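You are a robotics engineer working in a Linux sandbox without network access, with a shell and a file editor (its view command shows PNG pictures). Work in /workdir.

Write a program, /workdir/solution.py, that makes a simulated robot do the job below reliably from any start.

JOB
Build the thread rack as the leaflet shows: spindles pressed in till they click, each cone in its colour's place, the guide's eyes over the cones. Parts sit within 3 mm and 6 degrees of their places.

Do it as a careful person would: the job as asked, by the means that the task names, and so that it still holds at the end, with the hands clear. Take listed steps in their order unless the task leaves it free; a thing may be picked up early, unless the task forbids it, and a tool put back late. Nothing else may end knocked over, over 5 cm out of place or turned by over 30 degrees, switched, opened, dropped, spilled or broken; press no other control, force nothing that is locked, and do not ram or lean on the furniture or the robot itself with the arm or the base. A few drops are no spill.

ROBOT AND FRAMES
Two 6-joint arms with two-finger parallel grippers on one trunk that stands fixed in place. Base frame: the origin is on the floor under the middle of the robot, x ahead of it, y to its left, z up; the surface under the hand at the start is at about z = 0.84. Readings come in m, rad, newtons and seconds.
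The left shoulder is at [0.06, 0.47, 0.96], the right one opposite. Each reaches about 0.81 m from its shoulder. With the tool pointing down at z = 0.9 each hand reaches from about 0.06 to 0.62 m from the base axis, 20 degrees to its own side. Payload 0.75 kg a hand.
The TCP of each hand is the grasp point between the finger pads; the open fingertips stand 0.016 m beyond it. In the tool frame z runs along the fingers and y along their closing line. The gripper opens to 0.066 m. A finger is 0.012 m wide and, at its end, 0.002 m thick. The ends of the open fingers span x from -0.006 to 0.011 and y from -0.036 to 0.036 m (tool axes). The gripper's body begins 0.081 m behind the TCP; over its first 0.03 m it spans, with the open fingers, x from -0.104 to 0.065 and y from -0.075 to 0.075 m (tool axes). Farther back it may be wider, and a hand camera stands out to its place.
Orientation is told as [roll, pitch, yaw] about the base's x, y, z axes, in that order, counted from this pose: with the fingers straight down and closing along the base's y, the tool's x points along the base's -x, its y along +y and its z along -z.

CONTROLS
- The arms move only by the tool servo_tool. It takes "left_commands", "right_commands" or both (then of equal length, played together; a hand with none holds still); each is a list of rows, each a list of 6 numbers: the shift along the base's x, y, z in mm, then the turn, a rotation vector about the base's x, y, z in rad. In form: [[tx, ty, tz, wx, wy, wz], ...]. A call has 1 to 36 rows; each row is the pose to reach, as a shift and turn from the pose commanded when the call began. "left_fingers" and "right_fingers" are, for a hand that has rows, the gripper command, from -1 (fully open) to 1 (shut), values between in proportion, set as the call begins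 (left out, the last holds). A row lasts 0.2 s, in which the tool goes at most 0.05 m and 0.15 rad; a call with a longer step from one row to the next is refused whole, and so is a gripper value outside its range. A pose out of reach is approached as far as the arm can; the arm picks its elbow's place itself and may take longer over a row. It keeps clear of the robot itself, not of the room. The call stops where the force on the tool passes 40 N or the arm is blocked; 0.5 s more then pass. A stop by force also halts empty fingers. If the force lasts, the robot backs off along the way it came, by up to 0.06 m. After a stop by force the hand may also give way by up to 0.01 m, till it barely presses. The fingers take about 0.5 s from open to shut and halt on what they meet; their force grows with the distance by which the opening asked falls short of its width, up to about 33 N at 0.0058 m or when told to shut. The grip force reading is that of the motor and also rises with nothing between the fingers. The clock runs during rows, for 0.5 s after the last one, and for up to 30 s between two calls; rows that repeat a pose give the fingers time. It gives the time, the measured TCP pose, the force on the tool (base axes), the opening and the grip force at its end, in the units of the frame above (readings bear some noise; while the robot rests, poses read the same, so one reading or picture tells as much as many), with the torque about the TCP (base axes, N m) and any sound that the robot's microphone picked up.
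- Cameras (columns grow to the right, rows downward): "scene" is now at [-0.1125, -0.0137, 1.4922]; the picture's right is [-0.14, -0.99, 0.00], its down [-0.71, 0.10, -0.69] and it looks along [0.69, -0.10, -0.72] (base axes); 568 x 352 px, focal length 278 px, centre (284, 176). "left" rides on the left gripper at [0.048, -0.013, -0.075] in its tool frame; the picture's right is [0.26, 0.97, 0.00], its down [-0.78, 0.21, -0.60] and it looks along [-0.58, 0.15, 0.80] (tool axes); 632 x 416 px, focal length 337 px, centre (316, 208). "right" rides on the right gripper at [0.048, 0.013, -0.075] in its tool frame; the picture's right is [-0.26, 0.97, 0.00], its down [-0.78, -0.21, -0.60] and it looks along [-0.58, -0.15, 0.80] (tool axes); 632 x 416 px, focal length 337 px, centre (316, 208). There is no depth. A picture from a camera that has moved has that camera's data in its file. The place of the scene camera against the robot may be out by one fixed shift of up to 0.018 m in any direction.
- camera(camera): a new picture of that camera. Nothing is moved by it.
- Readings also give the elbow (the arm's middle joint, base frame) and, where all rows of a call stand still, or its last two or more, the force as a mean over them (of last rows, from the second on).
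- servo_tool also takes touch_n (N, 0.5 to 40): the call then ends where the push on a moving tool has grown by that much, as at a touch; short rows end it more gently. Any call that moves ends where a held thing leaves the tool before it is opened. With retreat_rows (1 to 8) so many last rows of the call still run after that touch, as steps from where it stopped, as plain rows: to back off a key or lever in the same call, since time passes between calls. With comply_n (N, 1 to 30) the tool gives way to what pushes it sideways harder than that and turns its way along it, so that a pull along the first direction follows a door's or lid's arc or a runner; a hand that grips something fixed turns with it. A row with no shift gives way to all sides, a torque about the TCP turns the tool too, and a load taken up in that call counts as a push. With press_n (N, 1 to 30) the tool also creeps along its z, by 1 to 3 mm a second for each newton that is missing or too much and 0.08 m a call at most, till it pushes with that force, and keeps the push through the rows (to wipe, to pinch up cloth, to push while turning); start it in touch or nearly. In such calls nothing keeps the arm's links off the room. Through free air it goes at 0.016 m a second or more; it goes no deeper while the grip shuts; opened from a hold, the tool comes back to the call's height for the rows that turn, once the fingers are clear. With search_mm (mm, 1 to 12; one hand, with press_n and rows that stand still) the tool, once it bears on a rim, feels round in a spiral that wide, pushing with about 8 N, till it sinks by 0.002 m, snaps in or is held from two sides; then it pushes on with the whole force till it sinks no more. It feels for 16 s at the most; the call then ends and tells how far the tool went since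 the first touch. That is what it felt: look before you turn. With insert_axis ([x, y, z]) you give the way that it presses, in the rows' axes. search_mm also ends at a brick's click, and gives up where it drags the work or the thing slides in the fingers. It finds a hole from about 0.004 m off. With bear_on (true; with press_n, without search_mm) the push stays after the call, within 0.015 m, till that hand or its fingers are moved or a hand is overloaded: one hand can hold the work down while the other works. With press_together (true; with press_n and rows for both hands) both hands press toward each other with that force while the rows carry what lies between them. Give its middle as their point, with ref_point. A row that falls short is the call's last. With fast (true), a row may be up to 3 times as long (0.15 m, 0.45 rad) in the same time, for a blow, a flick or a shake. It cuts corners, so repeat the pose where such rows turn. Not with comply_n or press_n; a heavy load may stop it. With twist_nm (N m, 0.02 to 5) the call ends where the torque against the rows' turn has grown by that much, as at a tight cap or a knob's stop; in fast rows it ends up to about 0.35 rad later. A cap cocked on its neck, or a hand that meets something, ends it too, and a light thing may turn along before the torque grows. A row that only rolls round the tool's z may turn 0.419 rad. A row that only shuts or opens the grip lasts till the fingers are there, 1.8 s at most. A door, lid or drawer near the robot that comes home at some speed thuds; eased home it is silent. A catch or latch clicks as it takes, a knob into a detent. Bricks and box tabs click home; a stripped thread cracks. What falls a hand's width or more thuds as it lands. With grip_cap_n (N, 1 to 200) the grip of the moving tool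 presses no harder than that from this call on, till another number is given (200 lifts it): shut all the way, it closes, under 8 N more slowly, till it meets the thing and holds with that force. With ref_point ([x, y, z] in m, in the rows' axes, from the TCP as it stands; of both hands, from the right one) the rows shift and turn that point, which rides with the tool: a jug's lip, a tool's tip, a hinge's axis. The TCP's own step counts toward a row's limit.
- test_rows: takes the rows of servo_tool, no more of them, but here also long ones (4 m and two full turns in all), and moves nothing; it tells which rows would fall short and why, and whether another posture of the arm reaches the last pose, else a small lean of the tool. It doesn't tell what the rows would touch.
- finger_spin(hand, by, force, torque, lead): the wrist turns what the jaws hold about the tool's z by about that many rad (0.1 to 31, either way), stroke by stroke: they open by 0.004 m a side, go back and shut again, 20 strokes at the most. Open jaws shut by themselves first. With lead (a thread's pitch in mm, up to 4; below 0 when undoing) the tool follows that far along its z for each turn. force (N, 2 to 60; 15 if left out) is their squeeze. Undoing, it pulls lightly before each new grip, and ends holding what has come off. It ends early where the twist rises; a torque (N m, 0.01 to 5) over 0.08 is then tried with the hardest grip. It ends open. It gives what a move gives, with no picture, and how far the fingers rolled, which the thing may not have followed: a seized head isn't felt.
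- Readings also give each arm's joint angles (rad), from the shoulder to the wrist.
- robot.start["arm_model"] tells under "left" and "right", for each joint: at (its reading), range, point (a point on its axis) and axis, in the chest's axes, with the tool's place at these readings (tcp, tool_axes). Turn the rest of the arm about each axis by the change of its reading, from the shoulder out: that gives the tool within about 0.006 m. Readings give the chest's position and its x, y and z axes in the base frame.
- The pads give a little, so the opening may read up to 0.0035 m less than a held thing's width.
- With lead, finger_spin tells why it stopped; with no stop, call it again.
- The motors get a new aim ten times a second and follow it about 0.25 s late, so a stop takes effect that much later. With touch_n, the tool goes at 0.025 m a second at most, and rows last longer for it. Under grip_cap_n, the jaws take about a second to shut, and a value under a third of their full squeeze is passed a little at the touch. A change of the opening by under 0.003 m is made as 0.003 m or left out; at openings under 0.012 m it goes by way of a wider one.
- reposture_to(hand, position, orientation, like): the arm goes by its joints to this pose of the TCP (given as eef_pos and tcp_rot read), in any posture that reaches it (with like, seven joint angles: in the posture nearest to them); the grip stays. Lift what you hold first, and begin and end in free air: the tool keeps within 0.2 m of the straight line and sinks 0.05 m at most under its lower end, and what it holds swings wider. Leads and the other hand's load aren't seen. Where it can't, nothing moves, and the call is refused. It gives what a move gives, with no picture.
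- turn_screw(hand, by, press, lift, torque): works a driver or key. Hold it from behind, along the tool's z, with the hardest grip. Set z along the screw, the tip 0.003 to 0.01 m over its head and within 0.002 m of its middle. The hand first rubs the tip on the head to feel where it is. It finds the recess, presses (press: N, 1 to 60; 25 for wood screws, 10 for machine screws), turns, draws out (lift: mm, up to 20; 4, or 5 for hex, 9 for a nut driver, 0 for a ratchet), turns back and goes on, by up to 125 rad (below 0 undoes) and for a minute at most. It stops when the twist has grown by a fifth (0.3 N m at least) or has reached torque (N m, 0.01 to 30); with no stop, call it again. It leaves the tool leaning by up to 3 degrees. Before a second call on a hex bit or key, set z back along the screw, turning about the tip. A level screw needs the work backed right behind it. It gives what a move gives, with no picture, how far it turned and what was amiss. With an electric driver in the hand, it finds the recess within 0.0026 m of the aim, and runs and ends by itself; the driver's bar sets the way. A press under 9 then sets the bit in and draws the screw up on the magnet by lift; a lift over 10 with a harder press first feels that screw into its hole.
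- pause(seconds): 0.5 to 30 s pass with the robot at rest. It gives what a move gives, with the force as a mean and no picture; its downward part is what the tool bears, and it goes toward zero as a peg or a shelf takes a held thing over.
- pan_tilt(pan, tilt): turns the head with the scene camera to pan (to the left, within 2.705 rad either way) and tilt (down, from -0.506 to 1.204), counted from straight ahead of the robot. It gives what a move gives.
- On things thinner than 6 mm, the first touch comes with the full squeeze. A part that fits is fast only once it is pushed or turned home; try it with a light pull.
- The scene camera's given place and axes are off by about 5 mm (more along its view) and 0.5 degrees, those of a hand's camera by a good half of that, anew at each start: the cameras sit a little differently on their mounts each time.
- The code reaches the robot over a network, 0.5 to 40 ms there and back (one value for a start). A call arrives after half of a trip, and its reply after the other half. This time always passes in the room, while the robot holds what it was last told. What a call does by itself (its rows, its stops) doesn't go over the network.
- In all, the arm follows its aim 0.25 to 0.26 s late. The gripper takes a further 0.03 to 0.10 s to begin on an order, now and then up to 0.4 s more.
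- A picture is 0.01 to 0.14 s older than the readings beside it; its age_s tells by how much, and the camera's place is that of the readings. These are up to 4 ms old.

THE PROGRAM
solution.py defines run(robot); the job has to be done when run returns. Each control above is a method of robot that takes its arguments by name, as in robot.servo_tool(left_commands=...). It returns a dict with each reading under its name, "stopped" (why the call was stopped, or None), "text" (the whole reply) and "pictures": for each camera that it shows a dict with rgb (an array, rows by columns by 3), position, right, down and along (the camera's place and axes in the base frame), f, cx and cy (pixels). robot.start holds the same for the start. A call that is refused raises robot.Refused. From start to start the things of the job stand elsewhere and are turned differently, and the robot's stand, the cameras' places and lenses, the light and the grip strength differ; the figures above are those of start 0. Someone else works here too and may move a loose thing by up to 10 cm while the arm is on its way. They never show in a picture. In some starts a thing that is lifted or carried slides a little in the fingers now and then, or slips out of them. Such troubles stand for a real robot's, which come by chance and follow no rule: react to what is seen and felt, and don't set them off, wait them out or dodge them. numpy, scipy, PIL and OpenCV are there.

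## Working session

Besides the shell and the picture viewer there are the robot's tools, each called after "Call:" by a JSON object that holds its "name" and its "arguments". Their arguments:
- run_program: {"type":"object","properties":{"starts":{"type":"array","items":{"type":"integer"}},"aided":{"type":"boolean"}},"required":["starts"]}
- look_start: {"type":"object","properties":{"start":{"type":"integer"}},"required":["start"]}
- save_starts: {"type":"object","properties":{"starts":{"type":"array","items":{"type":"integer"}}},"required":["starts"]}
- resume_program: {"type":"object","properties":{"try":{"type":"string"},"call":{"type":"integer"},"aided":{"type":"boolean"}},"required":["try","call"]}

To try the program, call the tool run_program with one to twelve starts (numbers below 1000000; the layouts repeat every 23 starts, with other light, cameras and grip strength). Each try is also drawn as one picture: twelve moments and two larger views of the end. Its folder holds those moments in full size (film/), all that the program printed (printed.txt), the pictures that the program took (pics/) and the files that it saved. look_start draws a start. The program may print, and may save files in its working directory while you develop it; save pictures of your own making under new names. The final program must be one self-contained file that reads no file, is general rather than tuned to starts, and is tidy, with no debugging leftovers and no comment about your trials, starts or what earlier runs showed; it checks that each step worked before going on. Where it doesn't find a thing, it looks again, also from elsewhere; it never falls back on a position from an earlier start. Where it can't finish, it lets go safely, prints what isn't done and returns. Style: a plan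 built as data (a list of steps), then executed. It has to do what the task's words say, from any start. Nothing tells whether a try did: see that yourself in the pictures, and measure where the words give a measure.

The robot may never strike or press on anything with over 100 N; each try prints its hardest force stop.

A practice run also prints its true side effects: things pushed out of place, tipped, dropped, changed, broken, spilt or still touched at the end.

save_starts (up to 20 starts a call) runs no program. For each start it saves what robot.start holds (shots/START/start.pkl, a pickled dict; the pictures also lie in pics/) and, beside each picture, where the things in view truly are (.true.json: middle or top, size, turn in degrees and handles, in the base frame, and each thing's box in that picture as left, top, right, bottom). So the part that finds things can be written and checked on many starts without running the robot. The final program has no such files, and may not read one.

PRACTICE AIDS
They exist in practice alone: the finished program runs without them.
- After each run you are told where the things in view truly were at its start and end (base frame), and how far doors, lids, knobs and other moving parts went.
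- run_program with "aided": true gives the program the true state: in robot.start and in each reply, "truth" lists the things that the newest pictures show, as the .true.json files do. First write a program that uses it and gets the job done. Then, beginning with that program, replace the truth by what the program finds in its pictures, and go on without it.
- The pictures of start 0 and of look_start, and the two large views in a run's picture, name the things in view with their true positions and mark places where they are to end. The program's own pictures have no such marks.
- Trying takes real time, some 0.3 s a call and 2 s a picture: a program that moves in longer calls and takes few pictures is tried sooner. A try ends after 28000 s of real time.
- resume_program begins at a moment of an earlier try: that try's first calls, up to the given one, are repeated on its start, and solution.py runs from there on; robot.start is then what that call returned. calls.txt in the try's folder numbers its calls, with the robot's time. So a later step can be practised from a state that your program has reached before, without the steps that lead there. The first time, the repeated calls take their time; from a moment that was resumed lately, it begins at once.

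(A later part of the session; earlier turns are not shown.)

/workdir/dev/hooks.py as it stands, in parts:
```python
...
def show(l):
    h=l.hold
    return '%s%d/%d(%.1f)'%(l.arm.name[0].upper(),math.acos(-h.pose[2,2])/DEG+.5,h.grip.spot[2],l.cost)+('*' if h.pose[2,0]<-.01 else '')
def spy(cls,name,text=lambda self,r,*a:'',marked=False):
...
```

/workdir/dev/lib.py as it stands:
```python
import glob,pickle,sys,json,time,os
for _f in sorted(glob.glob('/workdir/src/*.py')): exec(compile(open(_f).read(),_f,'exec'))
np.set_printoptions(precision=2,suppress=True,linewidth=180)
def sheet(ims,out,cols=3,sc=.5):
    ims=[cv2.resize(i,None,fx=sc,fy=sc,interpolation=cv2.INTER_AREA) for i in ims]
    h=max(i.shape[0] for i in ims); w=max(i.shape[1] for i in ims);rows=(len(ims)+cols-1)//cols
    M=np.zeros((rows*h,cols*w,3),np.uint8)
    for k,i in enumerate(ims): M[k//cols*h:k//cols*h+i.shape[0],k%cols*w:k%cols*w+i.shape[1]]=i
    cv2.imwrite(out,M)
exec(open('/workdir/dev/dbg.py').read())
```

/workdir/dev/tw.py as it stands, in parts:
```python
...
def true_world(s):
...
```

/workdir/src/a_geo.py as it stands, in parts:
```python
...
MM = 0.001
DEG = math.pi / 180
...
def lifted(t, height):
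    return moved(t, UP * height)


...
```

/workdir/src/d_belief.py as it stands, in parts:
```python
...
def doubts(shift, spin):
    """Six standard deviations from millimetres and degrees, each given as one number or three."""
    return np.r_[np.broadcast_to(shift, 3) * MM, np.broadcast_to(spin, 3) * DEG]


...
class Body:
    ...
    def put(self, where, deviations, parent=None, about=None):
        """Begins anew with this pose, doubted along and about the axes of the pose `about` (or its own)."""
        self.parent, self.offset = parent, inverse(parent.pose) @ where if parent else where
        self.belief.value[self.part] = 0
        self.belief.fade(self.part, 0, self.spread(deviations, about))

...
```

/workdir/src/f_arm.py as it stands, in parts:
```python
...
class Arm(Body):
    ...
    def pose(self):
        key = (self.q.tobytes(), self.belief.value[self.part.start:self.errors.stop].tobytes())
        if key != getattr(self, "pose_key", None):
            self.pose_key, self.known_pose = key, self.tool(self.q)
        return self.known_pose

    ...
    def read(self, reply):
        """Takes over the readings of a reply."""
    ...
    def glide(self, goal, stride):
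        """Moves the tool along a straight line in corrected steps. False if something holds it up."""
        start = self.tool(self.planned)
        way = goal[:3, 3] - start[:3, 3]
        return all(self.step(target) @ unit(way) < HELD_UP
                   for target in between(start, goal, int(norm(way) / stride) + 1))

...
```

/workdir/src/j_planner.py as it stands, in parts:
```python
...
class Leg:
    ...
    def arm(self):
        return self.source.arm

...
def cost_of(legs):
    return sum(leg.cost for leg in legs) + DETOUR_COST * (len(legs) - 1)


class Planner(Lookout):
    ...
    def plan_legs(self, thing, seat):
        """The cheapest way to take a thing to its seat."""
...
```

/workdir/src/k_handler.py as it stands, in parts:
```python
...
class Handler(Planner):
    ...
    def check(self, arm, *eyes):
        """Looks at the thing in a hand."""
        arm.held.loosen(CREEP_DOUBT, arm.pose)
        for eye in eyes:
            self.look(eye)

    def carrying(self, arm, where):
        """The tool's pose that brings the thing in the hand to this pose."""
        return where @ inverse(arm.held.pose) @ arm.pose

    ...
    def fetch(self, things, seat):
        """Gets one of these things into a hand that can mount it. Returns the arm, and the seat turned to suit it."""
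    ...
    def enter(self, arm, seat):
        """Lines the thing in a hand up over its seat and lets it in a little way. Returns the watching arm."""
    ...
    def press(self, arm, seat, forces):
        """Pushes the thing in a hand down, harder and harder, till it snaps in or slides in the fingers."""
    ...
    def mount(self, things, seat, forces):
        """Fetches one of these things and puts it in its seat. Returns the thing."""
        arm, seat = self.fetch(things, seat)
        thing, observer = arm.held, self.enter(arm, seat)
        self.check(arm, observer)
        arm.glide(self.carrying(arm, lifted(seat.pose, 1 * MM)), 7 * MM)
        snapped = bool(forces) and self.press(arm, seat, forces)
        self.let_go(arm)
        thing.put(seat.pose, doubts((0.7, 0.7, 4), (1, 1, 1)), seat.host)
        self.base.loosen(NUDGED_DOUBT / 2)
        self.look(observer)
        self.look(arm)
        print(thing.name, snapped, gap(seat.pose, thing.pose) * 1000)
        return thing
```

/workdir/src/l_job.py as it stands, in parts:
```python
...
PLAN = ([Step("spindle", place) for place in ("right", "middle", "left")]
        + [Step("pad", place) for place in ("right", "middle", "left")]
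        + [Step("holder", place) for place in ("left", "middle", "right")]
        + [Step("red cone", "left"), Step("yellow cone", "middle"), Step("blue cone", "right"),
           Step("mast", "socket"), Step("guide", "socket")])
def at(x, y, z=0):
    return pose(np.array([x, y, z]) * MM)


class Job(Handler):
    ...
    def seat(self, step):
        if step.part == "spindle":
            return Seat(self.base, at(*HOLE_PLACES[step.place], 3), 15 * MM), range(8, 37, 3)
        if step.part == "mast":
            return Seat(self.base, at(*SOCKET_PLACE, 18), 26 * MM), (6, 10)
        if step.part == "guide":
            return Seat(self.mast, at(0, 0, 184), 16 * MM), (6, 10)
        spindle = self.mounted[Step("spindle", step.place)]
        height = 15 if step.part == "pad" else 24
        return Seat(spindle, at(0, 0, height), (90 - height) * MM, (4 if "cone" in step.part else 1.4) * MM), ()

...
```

View /workdir/runs/020_start0/film.png

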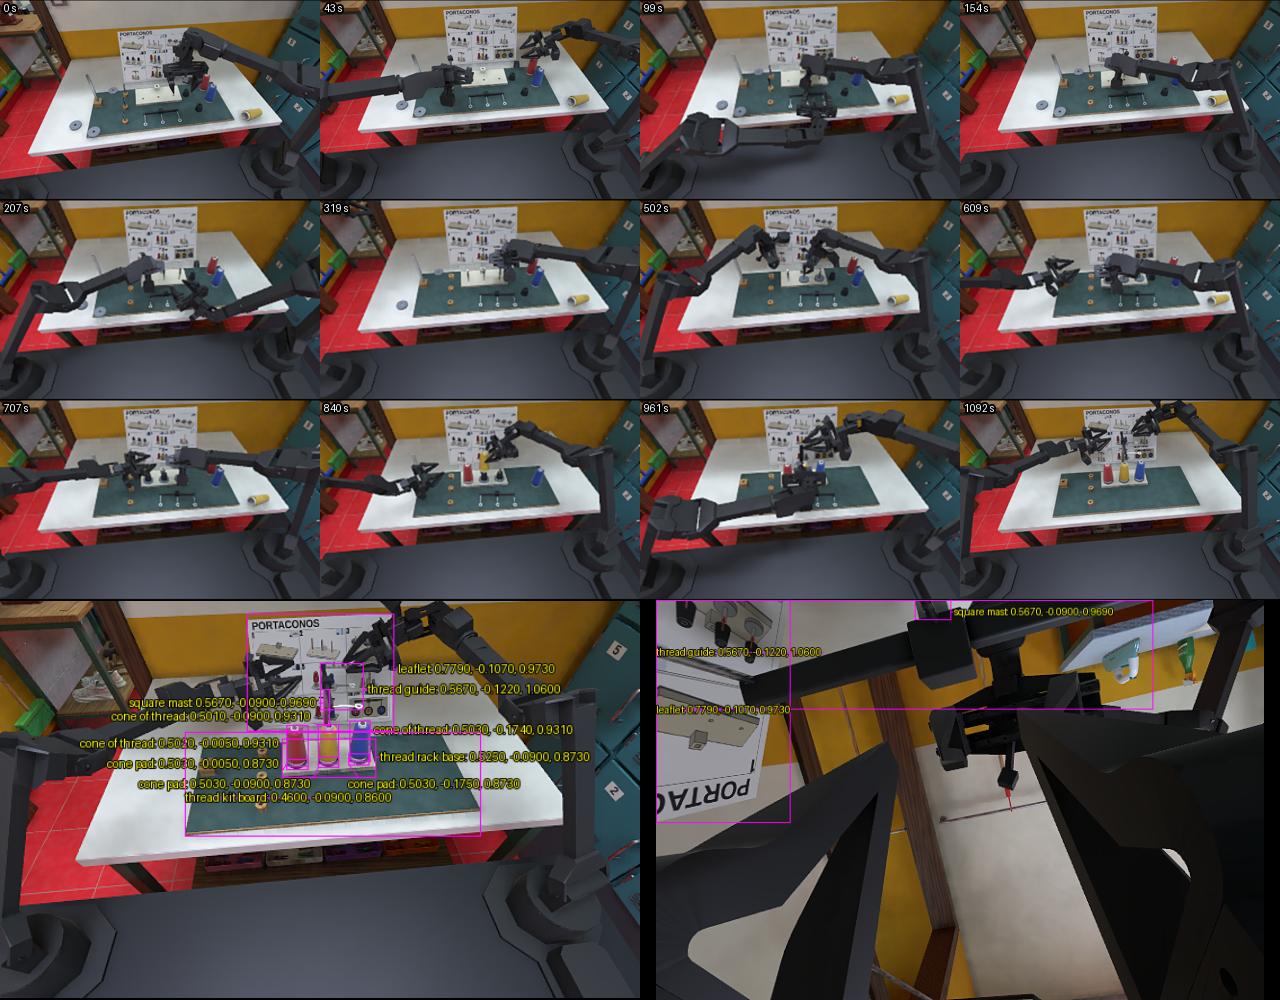

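```bash
cd /workdir; git add -A >/dev/null; git commit -qm "first full run"; grep -v 'step \|look ' runs/020_start0/detail.txt | cut -c1-200
```

```text
== call 21 t=43 surveyed
  > plan_legs #22 0.1s spindle R45/72(1.0)
  > plan_legs #22 0.1s spindle R45/72(1.0)
  > plan_legs #22 0.1s spindle R60/72(2.4)
  > pick #38 28.2s True w 8.6 F 33
  > watch #41 9.6s left
  > enter #54 27.1s rel [ 1.  -0.2  7.4] tilt [-0.3 -0.5  0. ] sd [1.4 0.6 0.8]
  > push #57 2.6s 8 [-0.  -0.6  2.3] F [-1.7 -1.1  5.9] None
  > push #58 2.6s 11 [-0.  -0.5  2.2] F [1.3 1.9 8. ] None
   #59 servo_tool {} heard: snap
  > push #59 2.5s 14 [-0.1 -0.3  1.3] F [0.9 0.2 8.6] snap
  > push #60 2.3s 4 [-0.3 -0.1  1.4] F [-0.3 -2.2 -2.3] None
== call 64 t=106 Step(part='spindle', place='right')
  > plan_legs #65 0.1s spindle R45/72(1.0)
  > plan_legs #65 0.2s spindle L45/72(2.3)
  > pick #78 22.3s True w 8.6 F 33
  > watch #84 0.1s None
  > enter #97 37.3s rel [0.2 0.6 8.1] tilt [-0.6  0.1 -0. ] sd [2.8 1.  1.7]
  > push #100 2.7s 8 [-1.   0.5  1.1] F [3.1 4.9 4.4] None
  > push #101 2.5s 11 [-0.9  0.6  1. ] F [-0.8  0.1  6.9] None
  > push #102 2.4s 14 [-0.7  0.9  0.8] F [ 1.8  4.2 11.8] None
   #103 servo_tool {} heard: snap
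  > push #103 2.5s 17 [ 0.4 -0.7 -0.1] F [-0.5 -3.  11.2] snap
  > push #104 2.4s 4 [ 0.2 -0.3 -0.1] F [-4.  -6.1 -0.5] None
== call 108 t=172 Step(part='spindle', place='middle')
  > plan_legs #109 0.1s spindle L45/72(1.0)
  > pick #122 19.6s True w 8.6 F 33
  > watch #125 7.5s right
  > enter #139 26.2s rel [ 0.1 -0.1  5. ] tilt [0.5 0.3 0. ] sd [0.7 0.6 0.6]
  > push #142 2.4s 8 [ 0.8 -0.4  2.3] F [ 4.5 -7.1  6.7] None
   #143 servo_tool {} heard: snap
  > push #143 2.4s 11 [0.4 0.7 1.6] F [-1.5  3.6  6.1] snap
  > push #144 2.3s 4 [0.2 0.6 1.6] F [-4.2  8.7 -1.4] None
== call 148 t=222 Step(part='spindle', place='left')
  > plan_legs #149 2.9s pad L20/5(0.8)+R35/5(4.1)
  > plan_legs #149 2.4s pad L25/5(0.7)+R35/5(3.3)
  > plan_legs #149 1.8s pad L30/5(3.9)+R25/5(2.8)
  > pick #162 22.5s True w 52.8 F 32
  > set_down #171 14.7s 
  > plan_legs #171 0.2s pad R35/5(3.3)
  > pick #188 31.0s True w 52.8 F 32
  > watch #195 17.9s left
  > enter #238 100.4s rel [-0.3  0.2 67.7] tilt [-0.2 -0.1 -0. ] sd [0.4 0.4 0.4]
== call 253 t=378 Step(part='pad', place='right')
  > plan_legs #254 1.8s pad L25/5(0.7)+R15/5(1.7)
  > plan_legs #254 1.8s pad L30/5(2.8)+R15/5(1.7)
  > pick #266 15.0s True w 51.8 F 32
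  > set_down #277 27.4s 
  > plan_legs #277 0.4s pad R15/5(1.7)
  > pick #292 24.9s True w 51.6 F 32
  > watch #294 7.6s left
  > enter #307 28.6s rel [ 0.3  0.7 70.3] tilt [ 0.7 -0.2  0. ] sd [0.5 0.6 0.4]
== call 322 t=474 Step(part='pad', place='middle')
  > plan_legs #323 0.2s pad L30/5(3.9)
  > pick #337 22.7s True w 52.0 F 33
  > watch #342 4.8s right
  > enter #366 41.9s rel [ 0.  -0.8 70.9] tilt [-0.6 -0.3 -0. ] sd [0.5 0.6 0.5]
== call 381 t=545 Step(part='pad', place='left')
  > plan_legs #382 0.2s holder R36/21(1.1)
  > plan_legs #382 0.6s holder R36/21(3.1)
  > plan_legs #382 0.4s holder R42/21(4.2)
  > pick #395 15.8s True w 32.8 F 33
  > watch #400 6.6s left
  > enter #414 38.0s rel [ 0.9  0.4 60.6] tilt [ 0.5 -0.4  0. ] sd [0.4 0.5 0.4]
== call 428 t=608 Step(part='holder', place='left')
  > plan_legs #429 0.6s holder R18/21(2.1)
  > plan_legs #429 0.4s holder R48/21(4.7)
  > pick #442 22.9s True w 32.4 F 33
  > watch #444 2.7s left
  > enter #457 22.8s rel [ 0.4  0.4 59. ] tilt [ 0.8 -0.3  0. ] sd [0.4 0.6 0.4]
== call 471 t=671 Step(part='holder', place='middle')
  > plan_legs #472 0.5s holder R42/21(4.9)
  > pick #486 17.2s True w 33.0 F 33
  > watch #488 2.0s left
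  > enter #502 21.7s rel [-0.4  0.7 58. ] tilt [-0.1  0.1 -0. ] sd [0.5 0.5 0.4]
== call 516 t=721 Step(part='holder', place='right')
  > plan_legs #517 0.1s red cone R50/62(1.1)
  > pick #532 27.0s True w 45.2 F 33
  > watch #540 6.5s left
  > enter #554 42.5s rel [-0.9 -0.2 56.3] tilt [-0.1  0.4  0. ] sd [0.5 0.5 0.4]
== call 568 t=796 Step(part='red cone', place='left')
  > plan_legs #569 0.1s yellow cone R50/62(1.1)
  > pick #581 15.1s True w 44.2 F 33
  > watch #585 2.3s left
  > enter #598 32.2s rel [ 0.3  0.2 57.9] tilt [-0.1 -0.  -0. ] sd [0.4 0.8 0.4]
== call 612 t=853 Step(part='yellow cone', place='middle')
  > plan_legs #613 0.1s blue cone R50/62(1.0)
  > pick #624 16.3s True w 44.8 F 33
  > watch #629 19.9s left
  > enter #642 35.1s rel [-0.6 -0.1 57.2] tilt [0.1 0.6 0. ] sd [0.5 0.6 0.4]
== call 656 t=910 Step(part='blue cone', place='right')
  > plan_legs #657 1.2s mast L70/90(1.1)+R70/170(1.2)
  > pick #672 35.7s True w 11.0 F 33
  > plan_legs #677 0.0s mast R70/185(1.3)
  > pick #688 16.1s True w 11.0 F 33
  > watch #690 3.2s left
  > enter #724 49.1s rel [-0.7  0.8 18.1] tilt [0.1 0.1 0. ] sd [0.8 0.7 0.6]
  > push #729 5.2s 6 [-1.4 -0.3  1.7] F [-10.2  -2.8   1.7] None
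  > push #730 5.6s 10 [-0.9 -0.6  1.7] F [-5.7 -1.3  6.1] None
  > push #731 5.2s 4 [-1.1 -0.5  1.8] F [-9.9 -3.8 -1.6] None
== call 735 t=1011 Step(part='mast', place='socket')
  > plan_legs #736 0.1s guide R65/16(5.5)*
  > pick #750 25.2s True w 21.2 F 33
  > watch #755 17.2s left
  > enter #778 59.3s rel [0.5 0.  8.2] tilt [0.5 0.  0. ] sd [0.5 0.5 0.5]
  > push #781 3.6s 6 [-1.4 -1.  -2.1] F [-6.5 -2.4 -1. ] None
  > push #782 4.4s 10 [-1.7 -1.2 -2.2] F [-7.4 -3.6  3.3] None
  > push #783 4.7s 4 [-0.4 -0.6 -2.1] F [5.3 1.6 4.2] None
== call 787 t=1092 Step(part='guide', place='socket')bash: git: command not found
bash: git: command not found
```

```bash
cd /workdir; mkdir -p bak; cp -r src bak/src020; awk '/pick #188/,/== call 253/' runs/020_start0/detail.txt | cut -c1-170; awk '/pick #688/,/== call 787/' runs/020_start0/detail.txt | cut -c1-170
python3 - <<'E'
import cv2,numpy as np
ims=[]
for s in range(23):
    im=cv2.imread(f'/workdir/shots/{s}/pics/000_scene.png')[30:175,190:400];ims.append(cv2.resize(im,None,fx=1.5,fy=1.5,interpolation=cv2.INTER_CUBIC))
ims.append(ims[0]*0)
cv2.imwrite('/workdir/v/m.jpg',np.vstack([np.hstack(ims[i:i+6]) for i in range(0,24,6)]))
E
```

```text
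  > pick #188 31.0s True w 52.8 F 32
  > watch #195 17.9s left
#196 look right 5.8s boa91/21 bas94/321[5 1 0] red91/12[5 0 0] pad71/96[5 1 -1] hol81/33[5 0 0] spi66/31[5 1 -1] spi96/13[5 1 1] gui19/206 fin80/66 fin96/65 LOST: guide
#197 look left 11.0s boa95/45 bas82/354[5 0 0] red88/84[5 0 0] yel82/98[5 1 0] blu87/125[5 0 0] pad79/69[5 0 0] hol94/83[5 0 0] hol86/60[5 0 0] hol66/68[5 0 0] spi65/83[5
      step r z 973.9 miss [-0.4  1.4  0.2] F [-0.2  0.6  2.5] w 52.8
      step r z 970.5 miss [-0.3  0.6  1.4] F [ 0.6 -1.6  2.3] w 52.8
      step r z 967.1 miss [ 1.2 -0.2  1.7] F [0.7 0.  1.9] w 52.8
#201 look left 0.9s boa95/37 bas84/300[5 0 0] red80/95[5 0 0] yel75/92[5 1 0] blu90/94[5 0 0] pad76/65[5 0 0] hol91/79[5 0 0] hol85/51[5 0 0] hol71/73[5 0 0] spi74/71[5 0
      step r z 964.8 miss [1.2 1.5 3.5] F [-4.1 -5.1 -0.7] w 52.8
      step r z 962.6 miss [0.6 1.1 2.5] F [-4.8 -5.1 -0.8] w 52.8
      step r z 960.3 miss [0.3 0.7 0.7] F [-3.  -3.2  1.3] w 52.8
      step r z 957.7 miss [-0.   0.5  0.5] F [-3.6 -4.   0. ] w 52.8
      step r z 955.0 miss [-1.  -0.6 -1.9] F [-1.7 -1.5  1.4] w 52.8
      step r z 952.4 miss [-1.6 -1.2 -4.1] F [0.  0.6 4.9] w 52.8
      step r z 949.8 miss [-1.7 -1.3 -6.5] F [-1.7 -0.6 10.3] w 52.8
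      step r z 955.5 miss [-0.3 -1.1 -4.6] F [ 4.1  3.6 -2.9] w 52.8
      step r z 961.3 miss [ 0.4 -0.  -0.6] F [ 2.5  1.7 -2.4] w 52.8
      step r z 967.0 miss [1.6 0.9 2.1] F [ 0.6  0.6 -3.3] w 52.8
      step r z 972.8 miss [1.2 0.3 1.3] F [ 0.6  0.3 -3.6] w 52.8
#213 look right 0.9s boa88/19 bas94/309[5 0 0] pad61/96[5 1 -1] hol82/48[5 0 0] spi66/38[5 0 -1] spi98/15[5 1 1] gui57/234[5 0 0] fin85/66 fin97/65 
      step r z 969.9 miss [0.6 1.2 2.9] F [0.6 0.3 2.4] w 52.8
      step r z 966.9 miss [0.1 0.4 3.5] F [-1.7 -1.   0.3] w 52.8
#216 look left 0.9s boa93/37 bas89/288[5 0 0] red78/95[5 0 0] yel79/110[5 1 0] blu91/96[5 0 0] pad81/61[5 1 1] hol94/82[5 0 0] hol85/55[5 0 0] hol70/71[5 0 0] spi66/70[5 
      step r z 964.6 miss [0.3 0.8 2.4] F [-2.3 -1.5  1.1] w 52.8
      step r z 962.4 miss [0.5 0.7 1.8] F [-3.  -2.1 -0.1] w 52.8
      step r z 960.1 miss [0.1 0.  1.5] F [-3.9 -2.8  0. ] w 52.8
      step r z 957.5 miss [-0.4 -0.7 -0.3] F [-2.4 -1.8  1.1] w 52.8
      step r z 954.8 miss [-1.1 -1.5 -1.9] F [-0.3 -1.3  2.1] w 52.8
      step r z 952.2 miss [-1.4 -1.4 -4.3] F [-0.5  0.9  8.5] w 52.8
      step r z 949.6 miss [-1.3 -1.2 -6.8] F [-1.4  0.9 11.5] w 52.8
      step r z 955.3 miss [ 0.6 -1.3 -0.8] F [ 3.1  3.5 -2.9] w 52.8
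      step r z 961.1 miss [0.6 0.2 1.8] F [ 0.7 -0.3 -3.2] w 52.8
      step r z 966.8 miss [0.6 0.9 0.4] F [-0.6  0.9 -4.7] w 52.8
      step r z 972.6 miss [0.4 0.4 0.6] F [ 1.4  1.1 -5.2] w 52.8
#228 look right 0.9s boa94/21 bas93/310[5 0 0] pad60/96[5 0 0] hol80/37[5 0 0] spi59/30[5 0 -1] spi95/13[5 1 1] gui52/236[5 0 0] fin81/66 fin96/65 
      step r z 969.7 miss [-0.1  0.6  1.7] F [0.4 0.6 1.3] w 52.8
      step r z 966.7 miss [-0.6  0.6  3.4] F [-0.4 -0.8  1.5] w 52.8
#231 look left 0.9s boa94/37 bas89/286[5 0 0] red83/93[5 0 0] yel83/104[5 1 0] blu89/94[5 0 0] pad83/68[4 1 1] hol91/79[5 0 0] hol82/53[5 0 0] hol69/71[4 0 0] spi76/68[5 
      step r z 964.5 miss [-0.5  0.6  1.5] F [ 0.1 -0.3  1.6] w 52.8
      step r z 962.3 miss [-0.5  0.1  0.3] F [-0.1 -0.4  2.7] w 52.8
      step r z 960.1 miss [-0.4 -0.8 -0.7] F [0.7 0.2 2.9] w 52.8
      step r z 957.5 miss [-0.1 -0.7  0.8] F [0.  0.5 2.3] w 52.8
      step r z 954.9 miss [ 0.  -0.5  0.2] F [0.6 0.  2.8] w 52.8
      step r z 952.2 miss [0.8 0.1 0.6] F [1.  0.1 1.7] w 52.8
      step r z 949.6 miss [ 0.3 -0.2 -0.7] F [1.1 0.3 3. ] w 52.8
  > enter #238 100.4s rel [-0.3  0.2 67.7] tilt [-0.2 -0.1 -0. ] sd [0.4 0.4 0.4]
#239 look left 0.9s boa93/32 bas91/290[5 0 0] red83/64[5 0 0] yel83/59[5 1 0] blu90/72[5 0 0] pad69/57[5 -1 0] hol95/81[5 0 0] hol86/54[5 0 0] hol69/70[4 0 0] spi74/46[5 
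      step r z 943.0 miss [ 0.4 -0.  -1.3] F [ 0.8 -0.1  3.4] w 52.8
      step r z 936.4 miss [ 0.1 -0.2 -1.7] F [0.3 0.1 3.5] w 52.8
      step r z 929.8 miss [-0.6  0.5  0.1] F [0.2 0.7 3.9] w 52.8
      step r z 923.2 miss [-0.6  0.3  0.6] F [0.4 0.9 3.8] w 52.8
      step r z 916.6 miss [-0.5  0.1 -1. ] F [-1.5 -0.8  4.2] w 52.8
      step r z 909.9 miss [-0.6 -0.  -0.1] F [-0.7 -0.7  3.7] w 52.8
      step r z 903.3 miss [-0.2 -0.3  0.2] F [-0.2 -0.7  3. ] w 52.8
      step r z 896.7 miss [-0.2  0.1 -0.4] F [0.9 0.1 3.5] w 52.8
      step r z 890.1 miss [-0.5 -0.1 -0.3] F [ 0.1 -0.8  3.3] w 52.8
      step r z 883.5 miss [-0.3 -0.  -1.2] F [-0.6 -1.3  4.7] w 52.8
#252 look left 1.1s boa94/28 bas86/277[5 0 0] red82/158[5 0 0] pad87/83[5 0 1] hol99/58[5 0 0] hol83/50[5 0 0] hol71/69[4 0 0] spi78/77[5 0 -1] spi82/96[5 0 1] spi79/107[
#253 look right 1.3s bas75/197[5 0 0] pad91/110[5 0 1] hol95/110[5 0 0] spi62/106[5 0 -1] spi92/64[5 0 1] gui51/220[5 0 0] fin92/74 fin99/76 
== call 253 t=378 Step(part='pad', place='right')
  > pick #688 16.1s True w 11.0 F 33
  > watch #690 3.2s left
#691 look right 0.8s boa97/66 red82/36[5 0 1] yel89/32[5 0 0] pad71/35[5 1 1] pad72/35[5 0 1] mas87/94[6 -1 1] fin72/53 fin58/73 fin96/60 
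#692 look left 1.3s boa96/40 bas82/226[5 0 0] red89/180[5 0 1] yel89/268[5 0 0] blu86/223[5 0 0] pad78/74[5 1 1] pad85/57[5 1 1] pad80/61[5 0 1] gui72/166[5 0 0] mas79/99
      step r z 1095.4 miss [ 0.4  0.6 -0.7] F [14.1  4.6  1.5] w 11.0
      step r z 1091.5 miss [ 0.7  0.3 -6.1] F [10.4  3.9  1.2] w 11.0
#695 look left 0.9s boa97/39 bas82/234[5 0 0] red90/179[5 0 1] yel87/265[5 0 0] blu85/223[5 0 0] pad79/74[5 1 1] pad85/57[5 1 1] pad79/61[5 0 1] gui74/166[5 0 0] mas87/98
      step r z 1089.6 miss [ 1.   0.  -5.4] F [8.1 3.5 2.1] w 11.0
      step r z 1087.4 miss [ 1.  -0.  -4.3] F [7.4 2.5 2.5] w 11.0
      step r z 1085.3 miss [ 0.9 -0.1 -6.5] F [2.4 1.6 1.4] w 11.0
      step r z 1082.8 miss [ 0.1 -0.5 -4.6] F [-3.7 -0.8 -1.4] w 11.0
      step r z 1080.3 miss [ 0.8 -0.3 -6.1] F [3.2 1.9 0.9] w 11.0
      step r z 1084.7 miss [ 0.3 -0.4 -1. ] F [-12.4  -2.9  -3.2] w 11.0
      step r z 1089.1 miss [-0.8 -0.6  2.1] F [-12.7  -4.   -2.8] w 11.0
      step r z 1093.5 miss [-1.2 -0.8  4.7] F [-9.8 -4.1 -3. ] w 11.0
#704 look right 0.8s boa94/69 red91/38[5 0 1] yel88/40[5 0 0] pad73/41[5 1 1] pad76/35[5 0 1] mas87/96[5 0 3] fin57/66 fin56/71 fin96/60 
      step r z 1090.7 miss [-1.1 -0.6  6.1] F [14.7  5.4  0.2] w 11.0
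      step r z 1087.8 miss [-0.9 -0.2  4.3] F [13.8  4.8  0.2] w 11.0
#707 look left 0.9s boa98/40 bas81/217[5 0 0] red91/175[5 0 1] yel87/265[5 0 0] blu86/225[5 0 0] pad79/75[5 1 1] pad84/55[5 1 1] pad78/61[5 0 1] gui72/166[5 0 0] mas86/11
      step r z 1085.8 miss [-0.6 -0.6  1.6] F [ 6.4  2.1 -2.4] w 11.0
      step r z 1083.8 miss [-0.5 -0.9 -0.7] F [ 5.9  2.8 -1.9] w 11.0
      step r z 1081.8 miss [-1.2  1.  -1.9] F [13.9  4.9  1.7] w 11.0
      step r z 1086.0 miss [ 0.6  1.4 -5.2] F [-9.5 -2.9 -3.3] w 11.0
      step r z 1090.2 miss [ 0.6  1.6 -3.6] F [-2.7 -1.3 -1.3] w 11.0
      step r z 1094.3 miss [-0.9  1.3 -0.5] F [-12.9  -4.3  -4.4] w 11.0
#714 look right 1.0s boa95/68 red89/40[5 0 1] yel88/39[5 0 0] pad71/39[5 1 1] pad77/35[5 0 1] mas88/94[5 0 3] fin60/66 fin58/73 fin95/60 
      step r z 1091.3 miss [-0.9  0.9 -0. ] F [11.5  4.4  0.5] w 11.0
      step r z 1088.4 miss [-1.1  0.8 -0.7] F [11.   2.7  0.8] w 11.0
#717 look left 0.8s boa98/40 bas81/223[5 0 0] red91/169[5 0 1] yel87/264[5 0 0] blu84/225[5 0 0] pad81/74[5 1 1] pad88/58[5 1 1] pad81/61[5 0 1] gui71/169[5 0 0] mas87/11
      step r z 1086.3 miss [-1.6  0.8  1.4] F [14.6  5.6  1.2] w 11.0
      step r z 1084.1 miss [-0.3 -0.8  0.4] F [14.5  5.2  0.2] w 11.0
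      step r z 1082.0 miss [-0.2 -0.9 -0.5] F [12.1  5.   0.5] w 11.0
      step r z 1079.3 miss [ 0.2 -0.4  2.7] F [10.4  4.1  0.8] w 11.0
      step r z 1076.7 miss [ 0.2 -0.3  2.1] F [10.6  3.8  0.5] w 11.0
      step r z 1074.1 miss [ 0.3 -0.4 -0. ] F [ 1.3  1.1 -0.7] w 11.0
      step r z 1071.5 miss [ 0.5 -0.4 -0.1] F [7.5 2.6 1.4] w 11.0
  > enter #724 49.1s rel [-0.7  0.8 18.1] tilt [0.1 0.1 0. ] sd [0.8 0.7 0.6]
#725 look left 0.9s boa98/40 bas81/214[5 0 0] red90/172[5 0 1] yel88/265[5 0 0] blu86/223[5 0 0] pad83/75[5 1 1] pad88/57[5 1 1] pad79/61[5 0 1] gui76/170[5 0 0] mas85/10
      step r z 1065.8 miss [ 0.8  0.  -1.3] F [5.9 3.2 1.2] w 11.0
      step r z 1060.2 miss [-0.4  0.3 -0.4] F [3.7 1.3 0.7] w 11.0
      step r z 1054.5 miss [-0.1  0.4 -0.5] F [-4.8 -1.8  0.8] w 11.0
  > push #729 5.2s 6 [-1.4 -0.3  1.7] F [-10.2  -2.8   1.7] None
  > push #730 5.6s 10 [-0.9 -0.6  1.7] F [-5.7 -1.3  6.1] None
  > push #731 5.2s 4 [-1.1 -0.5  1.8] F [-9.9 -3.8 -1.6] None
#734 look left 0.9s boa98/41 bas82/213[5 0 0] red91/170[5 0 1] yel89/268[5 0 0] blu86/217[5 0 0] pad80/77[5 1 1] pad89/57[5 1 1] pad81/62[5 0 1] gui80/169[5 0 0] mas91/10
#735 look right 1.2s boa92/80 bas85/187[5 0 0] red88/194[5 0 1] yel90/114[5 0 0] blu92/122[5 0 0] pad77/73[5 0 1] pad78/35[5 0 1] pad81/50[5 0 1] mas80/206[5 0 1] fin55/4
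== call 735 t=1011 Step(part='mast', place='socket')
#736 look head 1.2s boa96/143 bas85/59[5 0 0] yel85/61[5 0 0] blu90/92[5 0 0] pad88/32[5 0 1] gui88/159[5 0 0] mas89/72[5 0 1] 
  > plan_legs #736 0.1s guide R65/16(5.5)*
#741 look right 0.8s boa98/37 bas85/129[5 0 0] red85/51[5 0 0] yel82/45[5 0 0] blu92/182[5 0 0] pad87/75[5 0 1] pad86/63[5 0 1] pad86/55[5 0 1] gui64/222[5 0 0] fin92/77 
#743 look right 1.0s boa98/31 bas83/78[5 0 0] red66/44[5 0 0] yel72/14[5 0 0] blu91/190[5 0 0] pad87/53[5 0 1] pad80/62[5 0 1] pad90/37[5 0 1] gui63/241[5 0 0] fin90/77 f
      step r z 887.9 miss [-0.5 -1.  -0.4] F [-2.2 -4.2  2.2] w 40.0
      step r z 885.5 miss [-0.9 -2.3 -0.7] F [-2.  -3.9  1.9] w 40.0
      step r z 883.0 miss [-0.7 -1.6  0.4] F [-3.2 -3.8  2.5] w 40.0
      step r z 887.9 miss [-1.6 -2.5 -3.9] F [ 2.1  3.3 -4.4] w 21.2
      step r z 892.9 miss [-1.9 -1.6 -1.6] F [ 1.1  4.2 -4.8] w 21.2
  > pick #750 25.2s True w 21.2 F 33
  > watch #755 17.2s left
#756 look right 1.0s gui67/200[5 -2 1] fin92/28 fin63/74 fin95/67 
#757 look left 1.3s boa93/66 bas80/183[5 0 0] yel87/232[5 0 0] blu88/191[5 0 0] pad80/18[5 0 1] pad84/35[5 0 1] gui65/287[5 -1 0] mas80/198[5 0 1] fin86/76 fin92/74 fin71
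      step r z 1116.7 miss [-0.1  0.8 -4.1] F [14.7  4.8  2.9] w 21.2
      step r z 1112.9 miss [ 0.3  1.4 -3.3] F [13.3  6.   4.2] w 21.2
      step r z 1109.1 miss [-0.5  1.   1.2] F [15.1  6.1  1.6] w 21.2
#761 look left 1.2s boa93/66 bas81/189[5 0 0] yel89/233[5 0 0] blu86/193[5 0 0] pad83/18[5 0 1] pad84/35[5 0 1] gui67/259[5 -1 1] mas80/197[5 0 1] fin83/76 fin91/74 fin80
      step r z 1106.6 miss [ 1.   0.7 -1.9] F [-3.6  0.7 -3.7] w 21.2
      step r z 1104.5 miss [ 0.7  0.1 -5.8] F [9.7 3.4 2.5] w 21.2
      step r z 1101.9 miss [-0.  -0.1 -6.4] F [9.4 2.7 3. ] w 21.2
      step r z 1106.2 miss [-2.  -0.5  3.8] F [-13.6  -5.2  -3.7] w 21.2
      step r z 1110.5 miss [-1.5 -0.3  2.8] F [-12.6  -5.   -4.1] w 21.2
      step r z 1114.8 miss [-0.8  0.2  4.2] F [-11.   -5.   -4.3] w 21.2
#768 look right 0.8s gui62/200[4 -1 1] mas85/32[5 0 1] fin72/28 fin66/74 fin94/67 
      step r z 1112.1 miss [ 1.3  0.5 -2.8] F [15.2  5.8  2.8] w 21.2
      step r z 1109.0 miss [ 1.2 -0.1 -5.5] F [10.6  3.2  1.3] w 21.2
#771 look left 0.8s boa92/66 bas82/181[5 0 0] yel88/235[5 0 0] blu87/197[5 0 0] pad88/15[5 0 1] pad81/34[5 0 1] gui67/278[4 0 0] mas80/197[5 0 1] fin91/76 fin92/74 fin83/
      step r z 1106.6 miss [-0.4  0.   1.8] F [-0.1 -0.6 -2.6] w 21.2
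      step r z 1104.4 miss [ 0.4  0.1 -1.6] F [11.5  4.2  2.1] w 21.2
      step r z 1102.3 miss [-0.   0.3  0.4] F [13.8  5.2  2.4] w 21.2
      step r z 1099.6 miss [ 0.1 -0.1  1.3] F [16.5  5.6  2.2] w 21.2
      step r z 1097.0 miss [ 0.4  0.3 -0.1] F [15.3  5.9  1.9] w 21.2
      step r z 1094.4 miss [-0.1  0.2 -2.2] F [13.4  4.9  3.1] w 21.2
      step r z 1091.8 miss [-0.5  0.2 -0.2] F [14.3  6.4  1.4] w 21.2
  > enter #778 59.3s rel [0.5 0.  8.2] tilt [0.5 0.  0. ] sd [0.5 0.5 0.5]
#779 look left 1.1s boa93/66 bas79/177[5 0 0] yel89/232[5 0 0] blu87/193[5 0 0] pad84/17[5 0 1] pad87/36[5 0 1] gui76/187[5 -1 0] mas79/151[5 0 1] fin77/76 fin81/74 fin68
      step r z 1084.7 miss [-1.2 -0.4  0.1] F [7.5 3.  1.9] w 21.2
  > push #781 3.6s 6 [-1.4 -1.  -2.1] F [-6.5 -2.4 -1. ] None
  > push #782 4.4s 10 [-1.7 -1.2 -2.2] F [-7.4 -3.6  3.3] None
  > push #783 4.7s 4 [-0.4 -0.6 -2.1] F [5.3 1.6 4.2] None
#786 look left 0.9s boa91/25 bas78/180[5 0 0] yel89/234[5 0 0] blu86/187[5 0 0] pad81/16[4 0 1] pad87/34[5 0 1] gui72/210[4 1 3] mas82/139[5 0 1] fin80/76 fin90/74 fin88/
#787 look right 1.1s gui71/226[4 1 3] fin53/31 fin88/77 fin97/77 
== call 787 t=1092 Step(part='guide', place='socket')
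```

View /workdir/v/m.jpg

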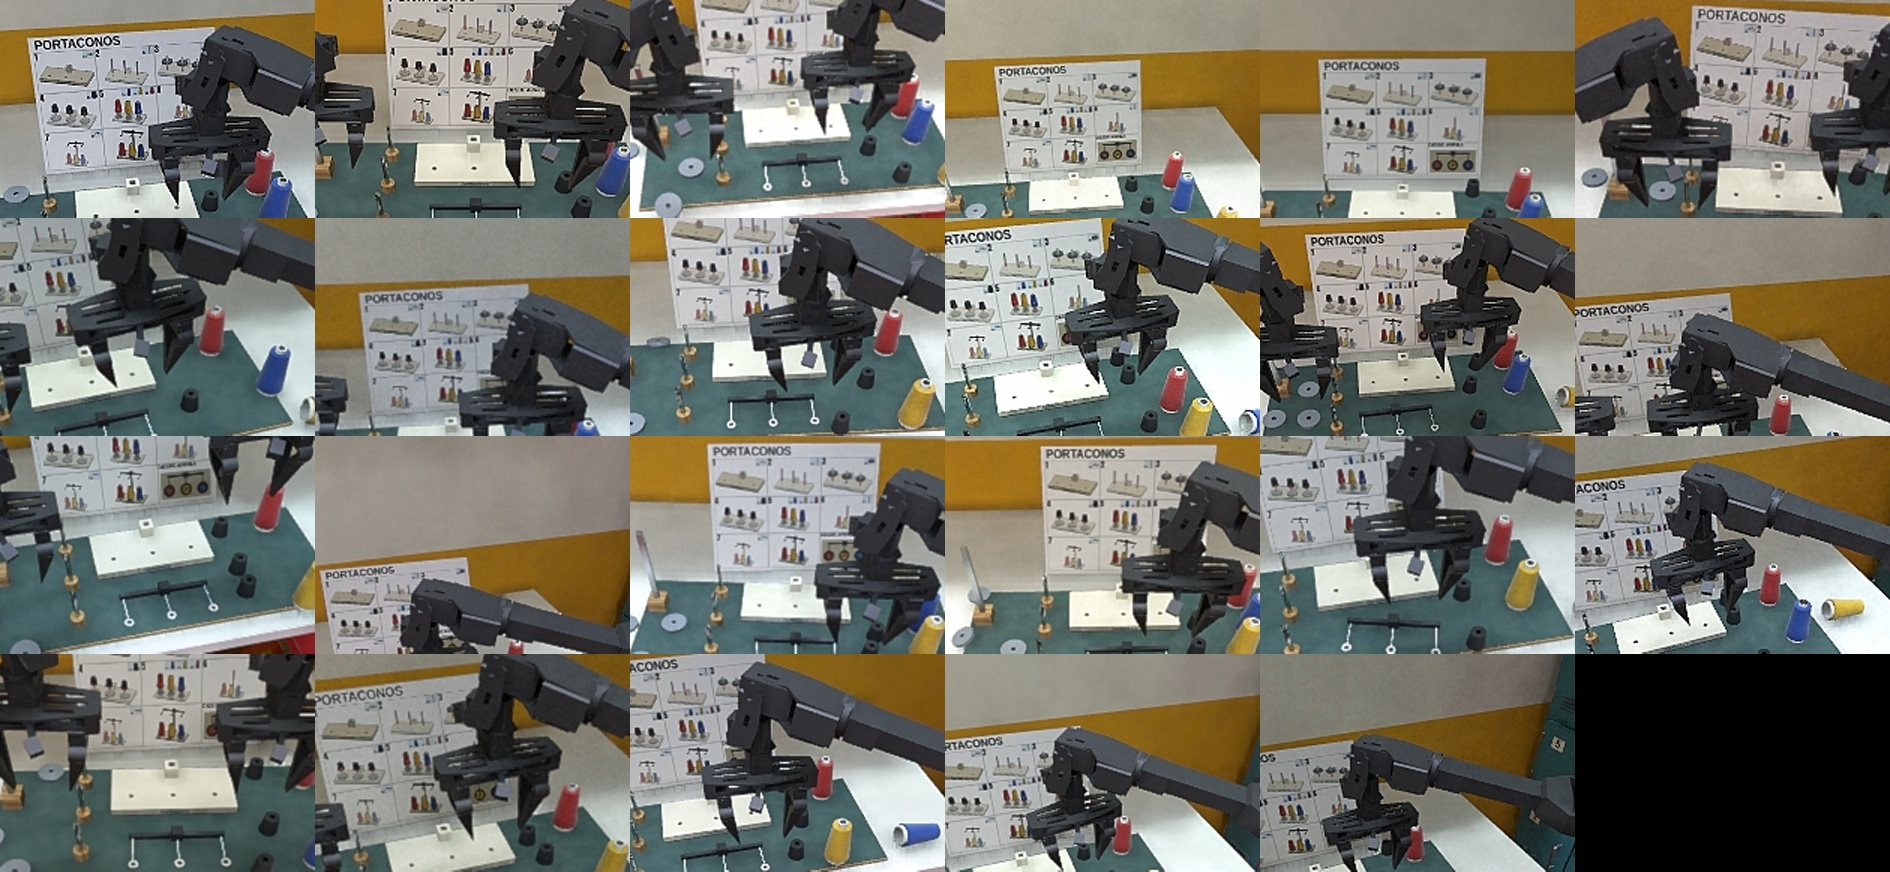

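```bash
cd /workdir; python3 - <<'E'
p='/workdir/src/k_handler.py';s=open(p).read()
s=s.replace('''        arm, seat = self.fetch(things, seat)
        thing, observer = arm.held, self.enter(arm, seat)
        self.check(arm, observer)
        arm.glide(self.carrying(arm, lifted(seat.pose, 1 * MM)), 7 * MM)
        snapped = bool(forces) and self.press(arm, seat, forces)''','''        arm, turned_seat = self.fetch(things, seat)
        thing, observer = arm.held, self.enter(arm, turned_seat)
        self.check(arm, observer)
        arm.glide(self.carrying(arm, lifted(turned_seat.pose, 1 * MM)), 7 * MM)
        snapped = bool(forces) and self.press(arm, turned_seat, forces)''')
open(p,'w').write(s)
p='/workdir/src/l_job.py';s=open(p).read()
s=s.replace("at(0, 0, 184), 16 * MM","at(0, 0, 180.5), 19.5 * MM")
open(p,'w').write(s)
E
cat > dev/t3.py <<'E'
exec(open('/workdir/dev/tw.py').read())
def show(l):
    if l.cost==np.inf: return 'NONE'
    h=l.hold
    return '%s%d/%d(%.1f)'%(l.arm.name[0].upper(),math.acos(-h.pose[2,2])/DEG+.5,h.grip.spot[2],l.cost)+('*' if h.pose[2,0]<-.01 else '')
for s in map(int,sys.argv[1:]):
    j=true_world(s);out=[];t0=time.time()
    for step in PLAN:
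        seat=j.seat(step)[0];ts=[t for t in j.things if t.name==step.part and t not in j.mounted.values()]
        ways=[(j.plan_legs(t,seat),t) for t in ts if t.known] if os.environ.get('ONLY',step.part)==step.part else []
        legs,t=min(ways,key=lambda w:cost_of(w[0]),default=([],ts[0]));j.mounted[step]=t
        if legs: out.append(step.part[:3]+':'+'+'.join(map(show,legs)))
        t.put(seat.pose,doubts(0,0),seat.host)
    print(s,(j.board.pose[:2,3]*100).round(),'%.0fs'%(time.time()-t0),' '.join(out),flush=True)
E
cd dev; export OMP_NUM_THREADS=1; (python3 t3.py $(seq 0 11) > /tmp/a.txt 2>&1 & python3 t3.py $(seq 12 22) > /tmp/b.txt 2>&1; wait); cat /tmp/a.txt /tmp/b.txt
```

```text
0 [46. -9.] 18s spi:R45/72(0.9) spi:R45/72(1.0) spi:L45/72(1.0) pad:L25/5(0.8)+R35/5(2.4) pad:L10/5(0.8)+R35/5(2.9) pad:L30/5(3.5) hol:R36/21(1.4) hol:R18/21(1.7) hol:R36/21(3.5) red:R50/62(1.1) yel:R65/62(3.8) blu:R50/62(1.0) mas:L70/90(1.1)+R70/170(1.2) gui:R50/13(1.5)
1 [46. -4.] 17s spi:R45/72(1.0) spi:L45/72(1.0) spi:L45/72(0.9) pad:L5/5(1.7)+R30/5(2.7) pad:L45/5(2.6) pad:L35/5(1.5) hol:R48/21(2.0) hol:R30/21(1.3) hol:R30/21(1.3) red:R50/62(1.1) yel:R50/62(1.0) blu:R50/62(1.0) mas:L70/90(1.1)+R70/185(1.2) gui:NONE
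2 [ 51. -14.] 10s spi:R45/72(0.9) spi:R45/72(1.0) spi:L50/72(1.6) pad:R35/5(3.0) pad:R35/5(3.7) pad:L45/5(3.4) hol:R36/21(1.4) hol:R30/21(1.3) hol:R18/21(1.5) red:R45/62(1.2) yel:R50/62(1.0) blu:R50/62(1.0) mas:L70/90(1.1)+R70/185(1.3) gui:R50/13(1.6)
Traceback (most recent call last):
  File "/workdir/dev/t3.py", line 7, in <module>
    j=true_world(s);out=[];t0=time.time()
  File "<string>", line 8, in true_world
IndexError: list index out of range
12 [ 46. -19.] 10s spi:R45/72(0.9) spi:R45/72(0.9) spi:R45/72(1.0) pad:R35/5(1.9) pad:R45/5(3.6) pad:L45/5(4.5) hol:R30/21(1.1) hol:R30/21(1.2) hol:R6/21(1.4) red:R50/62(1.0) yel:R50/62(0.9) blu:R50/62(1.2) mas:L70/90(1.2)+R70/170(1.2) gui:R45/13(1.4)
13 [ 46. -14.] 15s spi:R45/72(0.9) spi:R45/72(1.0) spi:L45/72(1.1) pad:R40/5(5.7) pad:L10/5(0.8)+R35/5(2.2) pad:L40/5(2.5) hol:R30/21(1.1) hol:R30/21(1.2) hol:R30/21(1.2) red:R50/62(1.1) yel:R60/62(3.1) blu:R50/62(0.9) mas:L70/90(1.1)+R70/170(1.2) gui:R45/13(1.3)
14 [51. -4.] 18s spi:R50/72(1.2) spi:L50/72(1.2) spi:L45/72(1.0) pad:L5/5(1.7)+R35/5(4.6) pad:L45/5(5.3) pad:L35/5(1.5) hol:L48/21(2.3) hol:R36/21(1.4) hol:R30/21(1.3) red:R60/62(1.4) yel:R50/62(1.0) blu:R50/62(1.0) mas:L70/90(1.2)+R75/170(1.6) gui:NONE
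15 [46. -9.] 19s spi:R45/72(0.9) spi:R45/72(1.0) spi:L45/72(1.0) pad:R40/5(4.0) pad:L15/5(1.3)+R35/5(2.9) pad:L35/5(1.8) hol:R36/21(1.4) hol:R18/21(1.8) hol:R6/21(1.5) red:R50/62(1.1) yel:R50/62(1.0) blu:R50/62(1.0) mas:L70/90(1.1)+R70/170(1.2) gui:R50/13(1.5)
16 [46. -9.] 16s spi:R45/72(0.9) spi:R45/72(1.0) spi:L45/72(1.0) pad:L10/5(1.1)+R15/5(2.4) pad:L25/5(1.0)+R35/5(3.4) pad:L40/5(3.3) hol:R36/21(1.4) hol:R30/21(1.3) hol:R12/21(1.5) red:R50/62(1.1) yel:R50/62(1.0) blu:R60/62(2.6)* mas:L70/90(1.1)+R70/170(1.2) gui:R50/13(1.5)
17 [ 46. -14.] 16s spi:R45/72(0.9) spi:R45/72(1.0) spi:L45/72(1.1) pad:L25/5(1.0)+R35/5(1.7) pad:L25/5(1.1)+R25/5(2.1) pad:L45/5(7.0)* hol:R30/21(1.1) hol:R24/21(1.4) hol:R6/21(1.4) red:R50/62(1.1) yel:R70/62(3.3)* blu:R50/62(0.9) mas:L70/90(1.1)+R70/170(1.2) gui:R45/13(1.4)
18 [46. -9.] 15s spi:R45/72(0.9) spi:R45/72(1.0) spi:L45/72(1.0) pad:R40/5(3.4) pad:L5/5(1.0)+R35/5(2.9) pad:L30/5(3.2) hol:R36/21(1.4) hol:R30/21(1.3) hol:R0/21(1.6) red:R50/62(1.1) yel:R50/62(1.0) blu:R50/62(0.9) mas:L70/90(1.1)+R70/170(1.2) gui:R50/13(1.5)
19 [ 46. -19.] 17s spi:R45/72(0.9) spi:R45/72(0.9) spi:R45/72(1.0) pad:L10/5(0.8)+R35/5(1.5) pad:L10/5(1.0)+R15/5(1.7) pad:L45/5(6.0) hol:R30/21(1.1) hol:R30/21(1.3) hol:R6/21(1.3) red:R50/62(1.0) yel:R50/62(0.9) blu:R50/62(0.9) mas:L70/90(1.2)+R70/170(1.2) gui:R45/13(1.4)
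20 [51. -4.] 16s spi:R50/72(1.2) spi:L50/72(1.2) spi:L45/72(1.0) pad:L5/5(1.7)+R35/5(4.6) pad:L45/5(5.8) pad:NONE hol:R48/21(3.4) hol:R36/21(1.5) hol:R36/21(2.7) red:R60/62(1.5) yel:R50/62(1.0) blu:R70/62(1.6) mas:L70/90(1.2)+R75/170(1.6) gui:NONE
21 [46. -9.] 19s spi:R45/72(0.9) spi:R45/72(1.0) spi:L45/72(1.0) pad:L25/5(0.8)+R35/5(2.4) pad:L25/5(1.0)+R35/5(2.9) pad:L35/5(1.6) hol:R36/21(1.4) hol:R30/21(1.2) hol:R6/21(1.6) red:R50/62(1.1) yel:R50/62(1.0) blu:R75/62(2.1) mas:L70/90(1.1)+R70/170(1.2) gui:R50/13(1.5)
22 [46. -9.] 17s spi:R45/72(0.9) spi:R45/72(1.0) spi:L45/72(1.0) pad:L25/5(0.8)+R35/5(2.4) pad:L25/5(1.1)+R35/5(2.9) pad:L35/5(1.6) hol:R36/21(1.4) hol:R30/21(1.3) hol:R30/21(2.1) red:R50/62(1.1) yel:R70/62(3.7) blu:R50/62(0.9) mas:L70/90(1.1)+R70/170(1.2) gui:R50/13(1.5)
```

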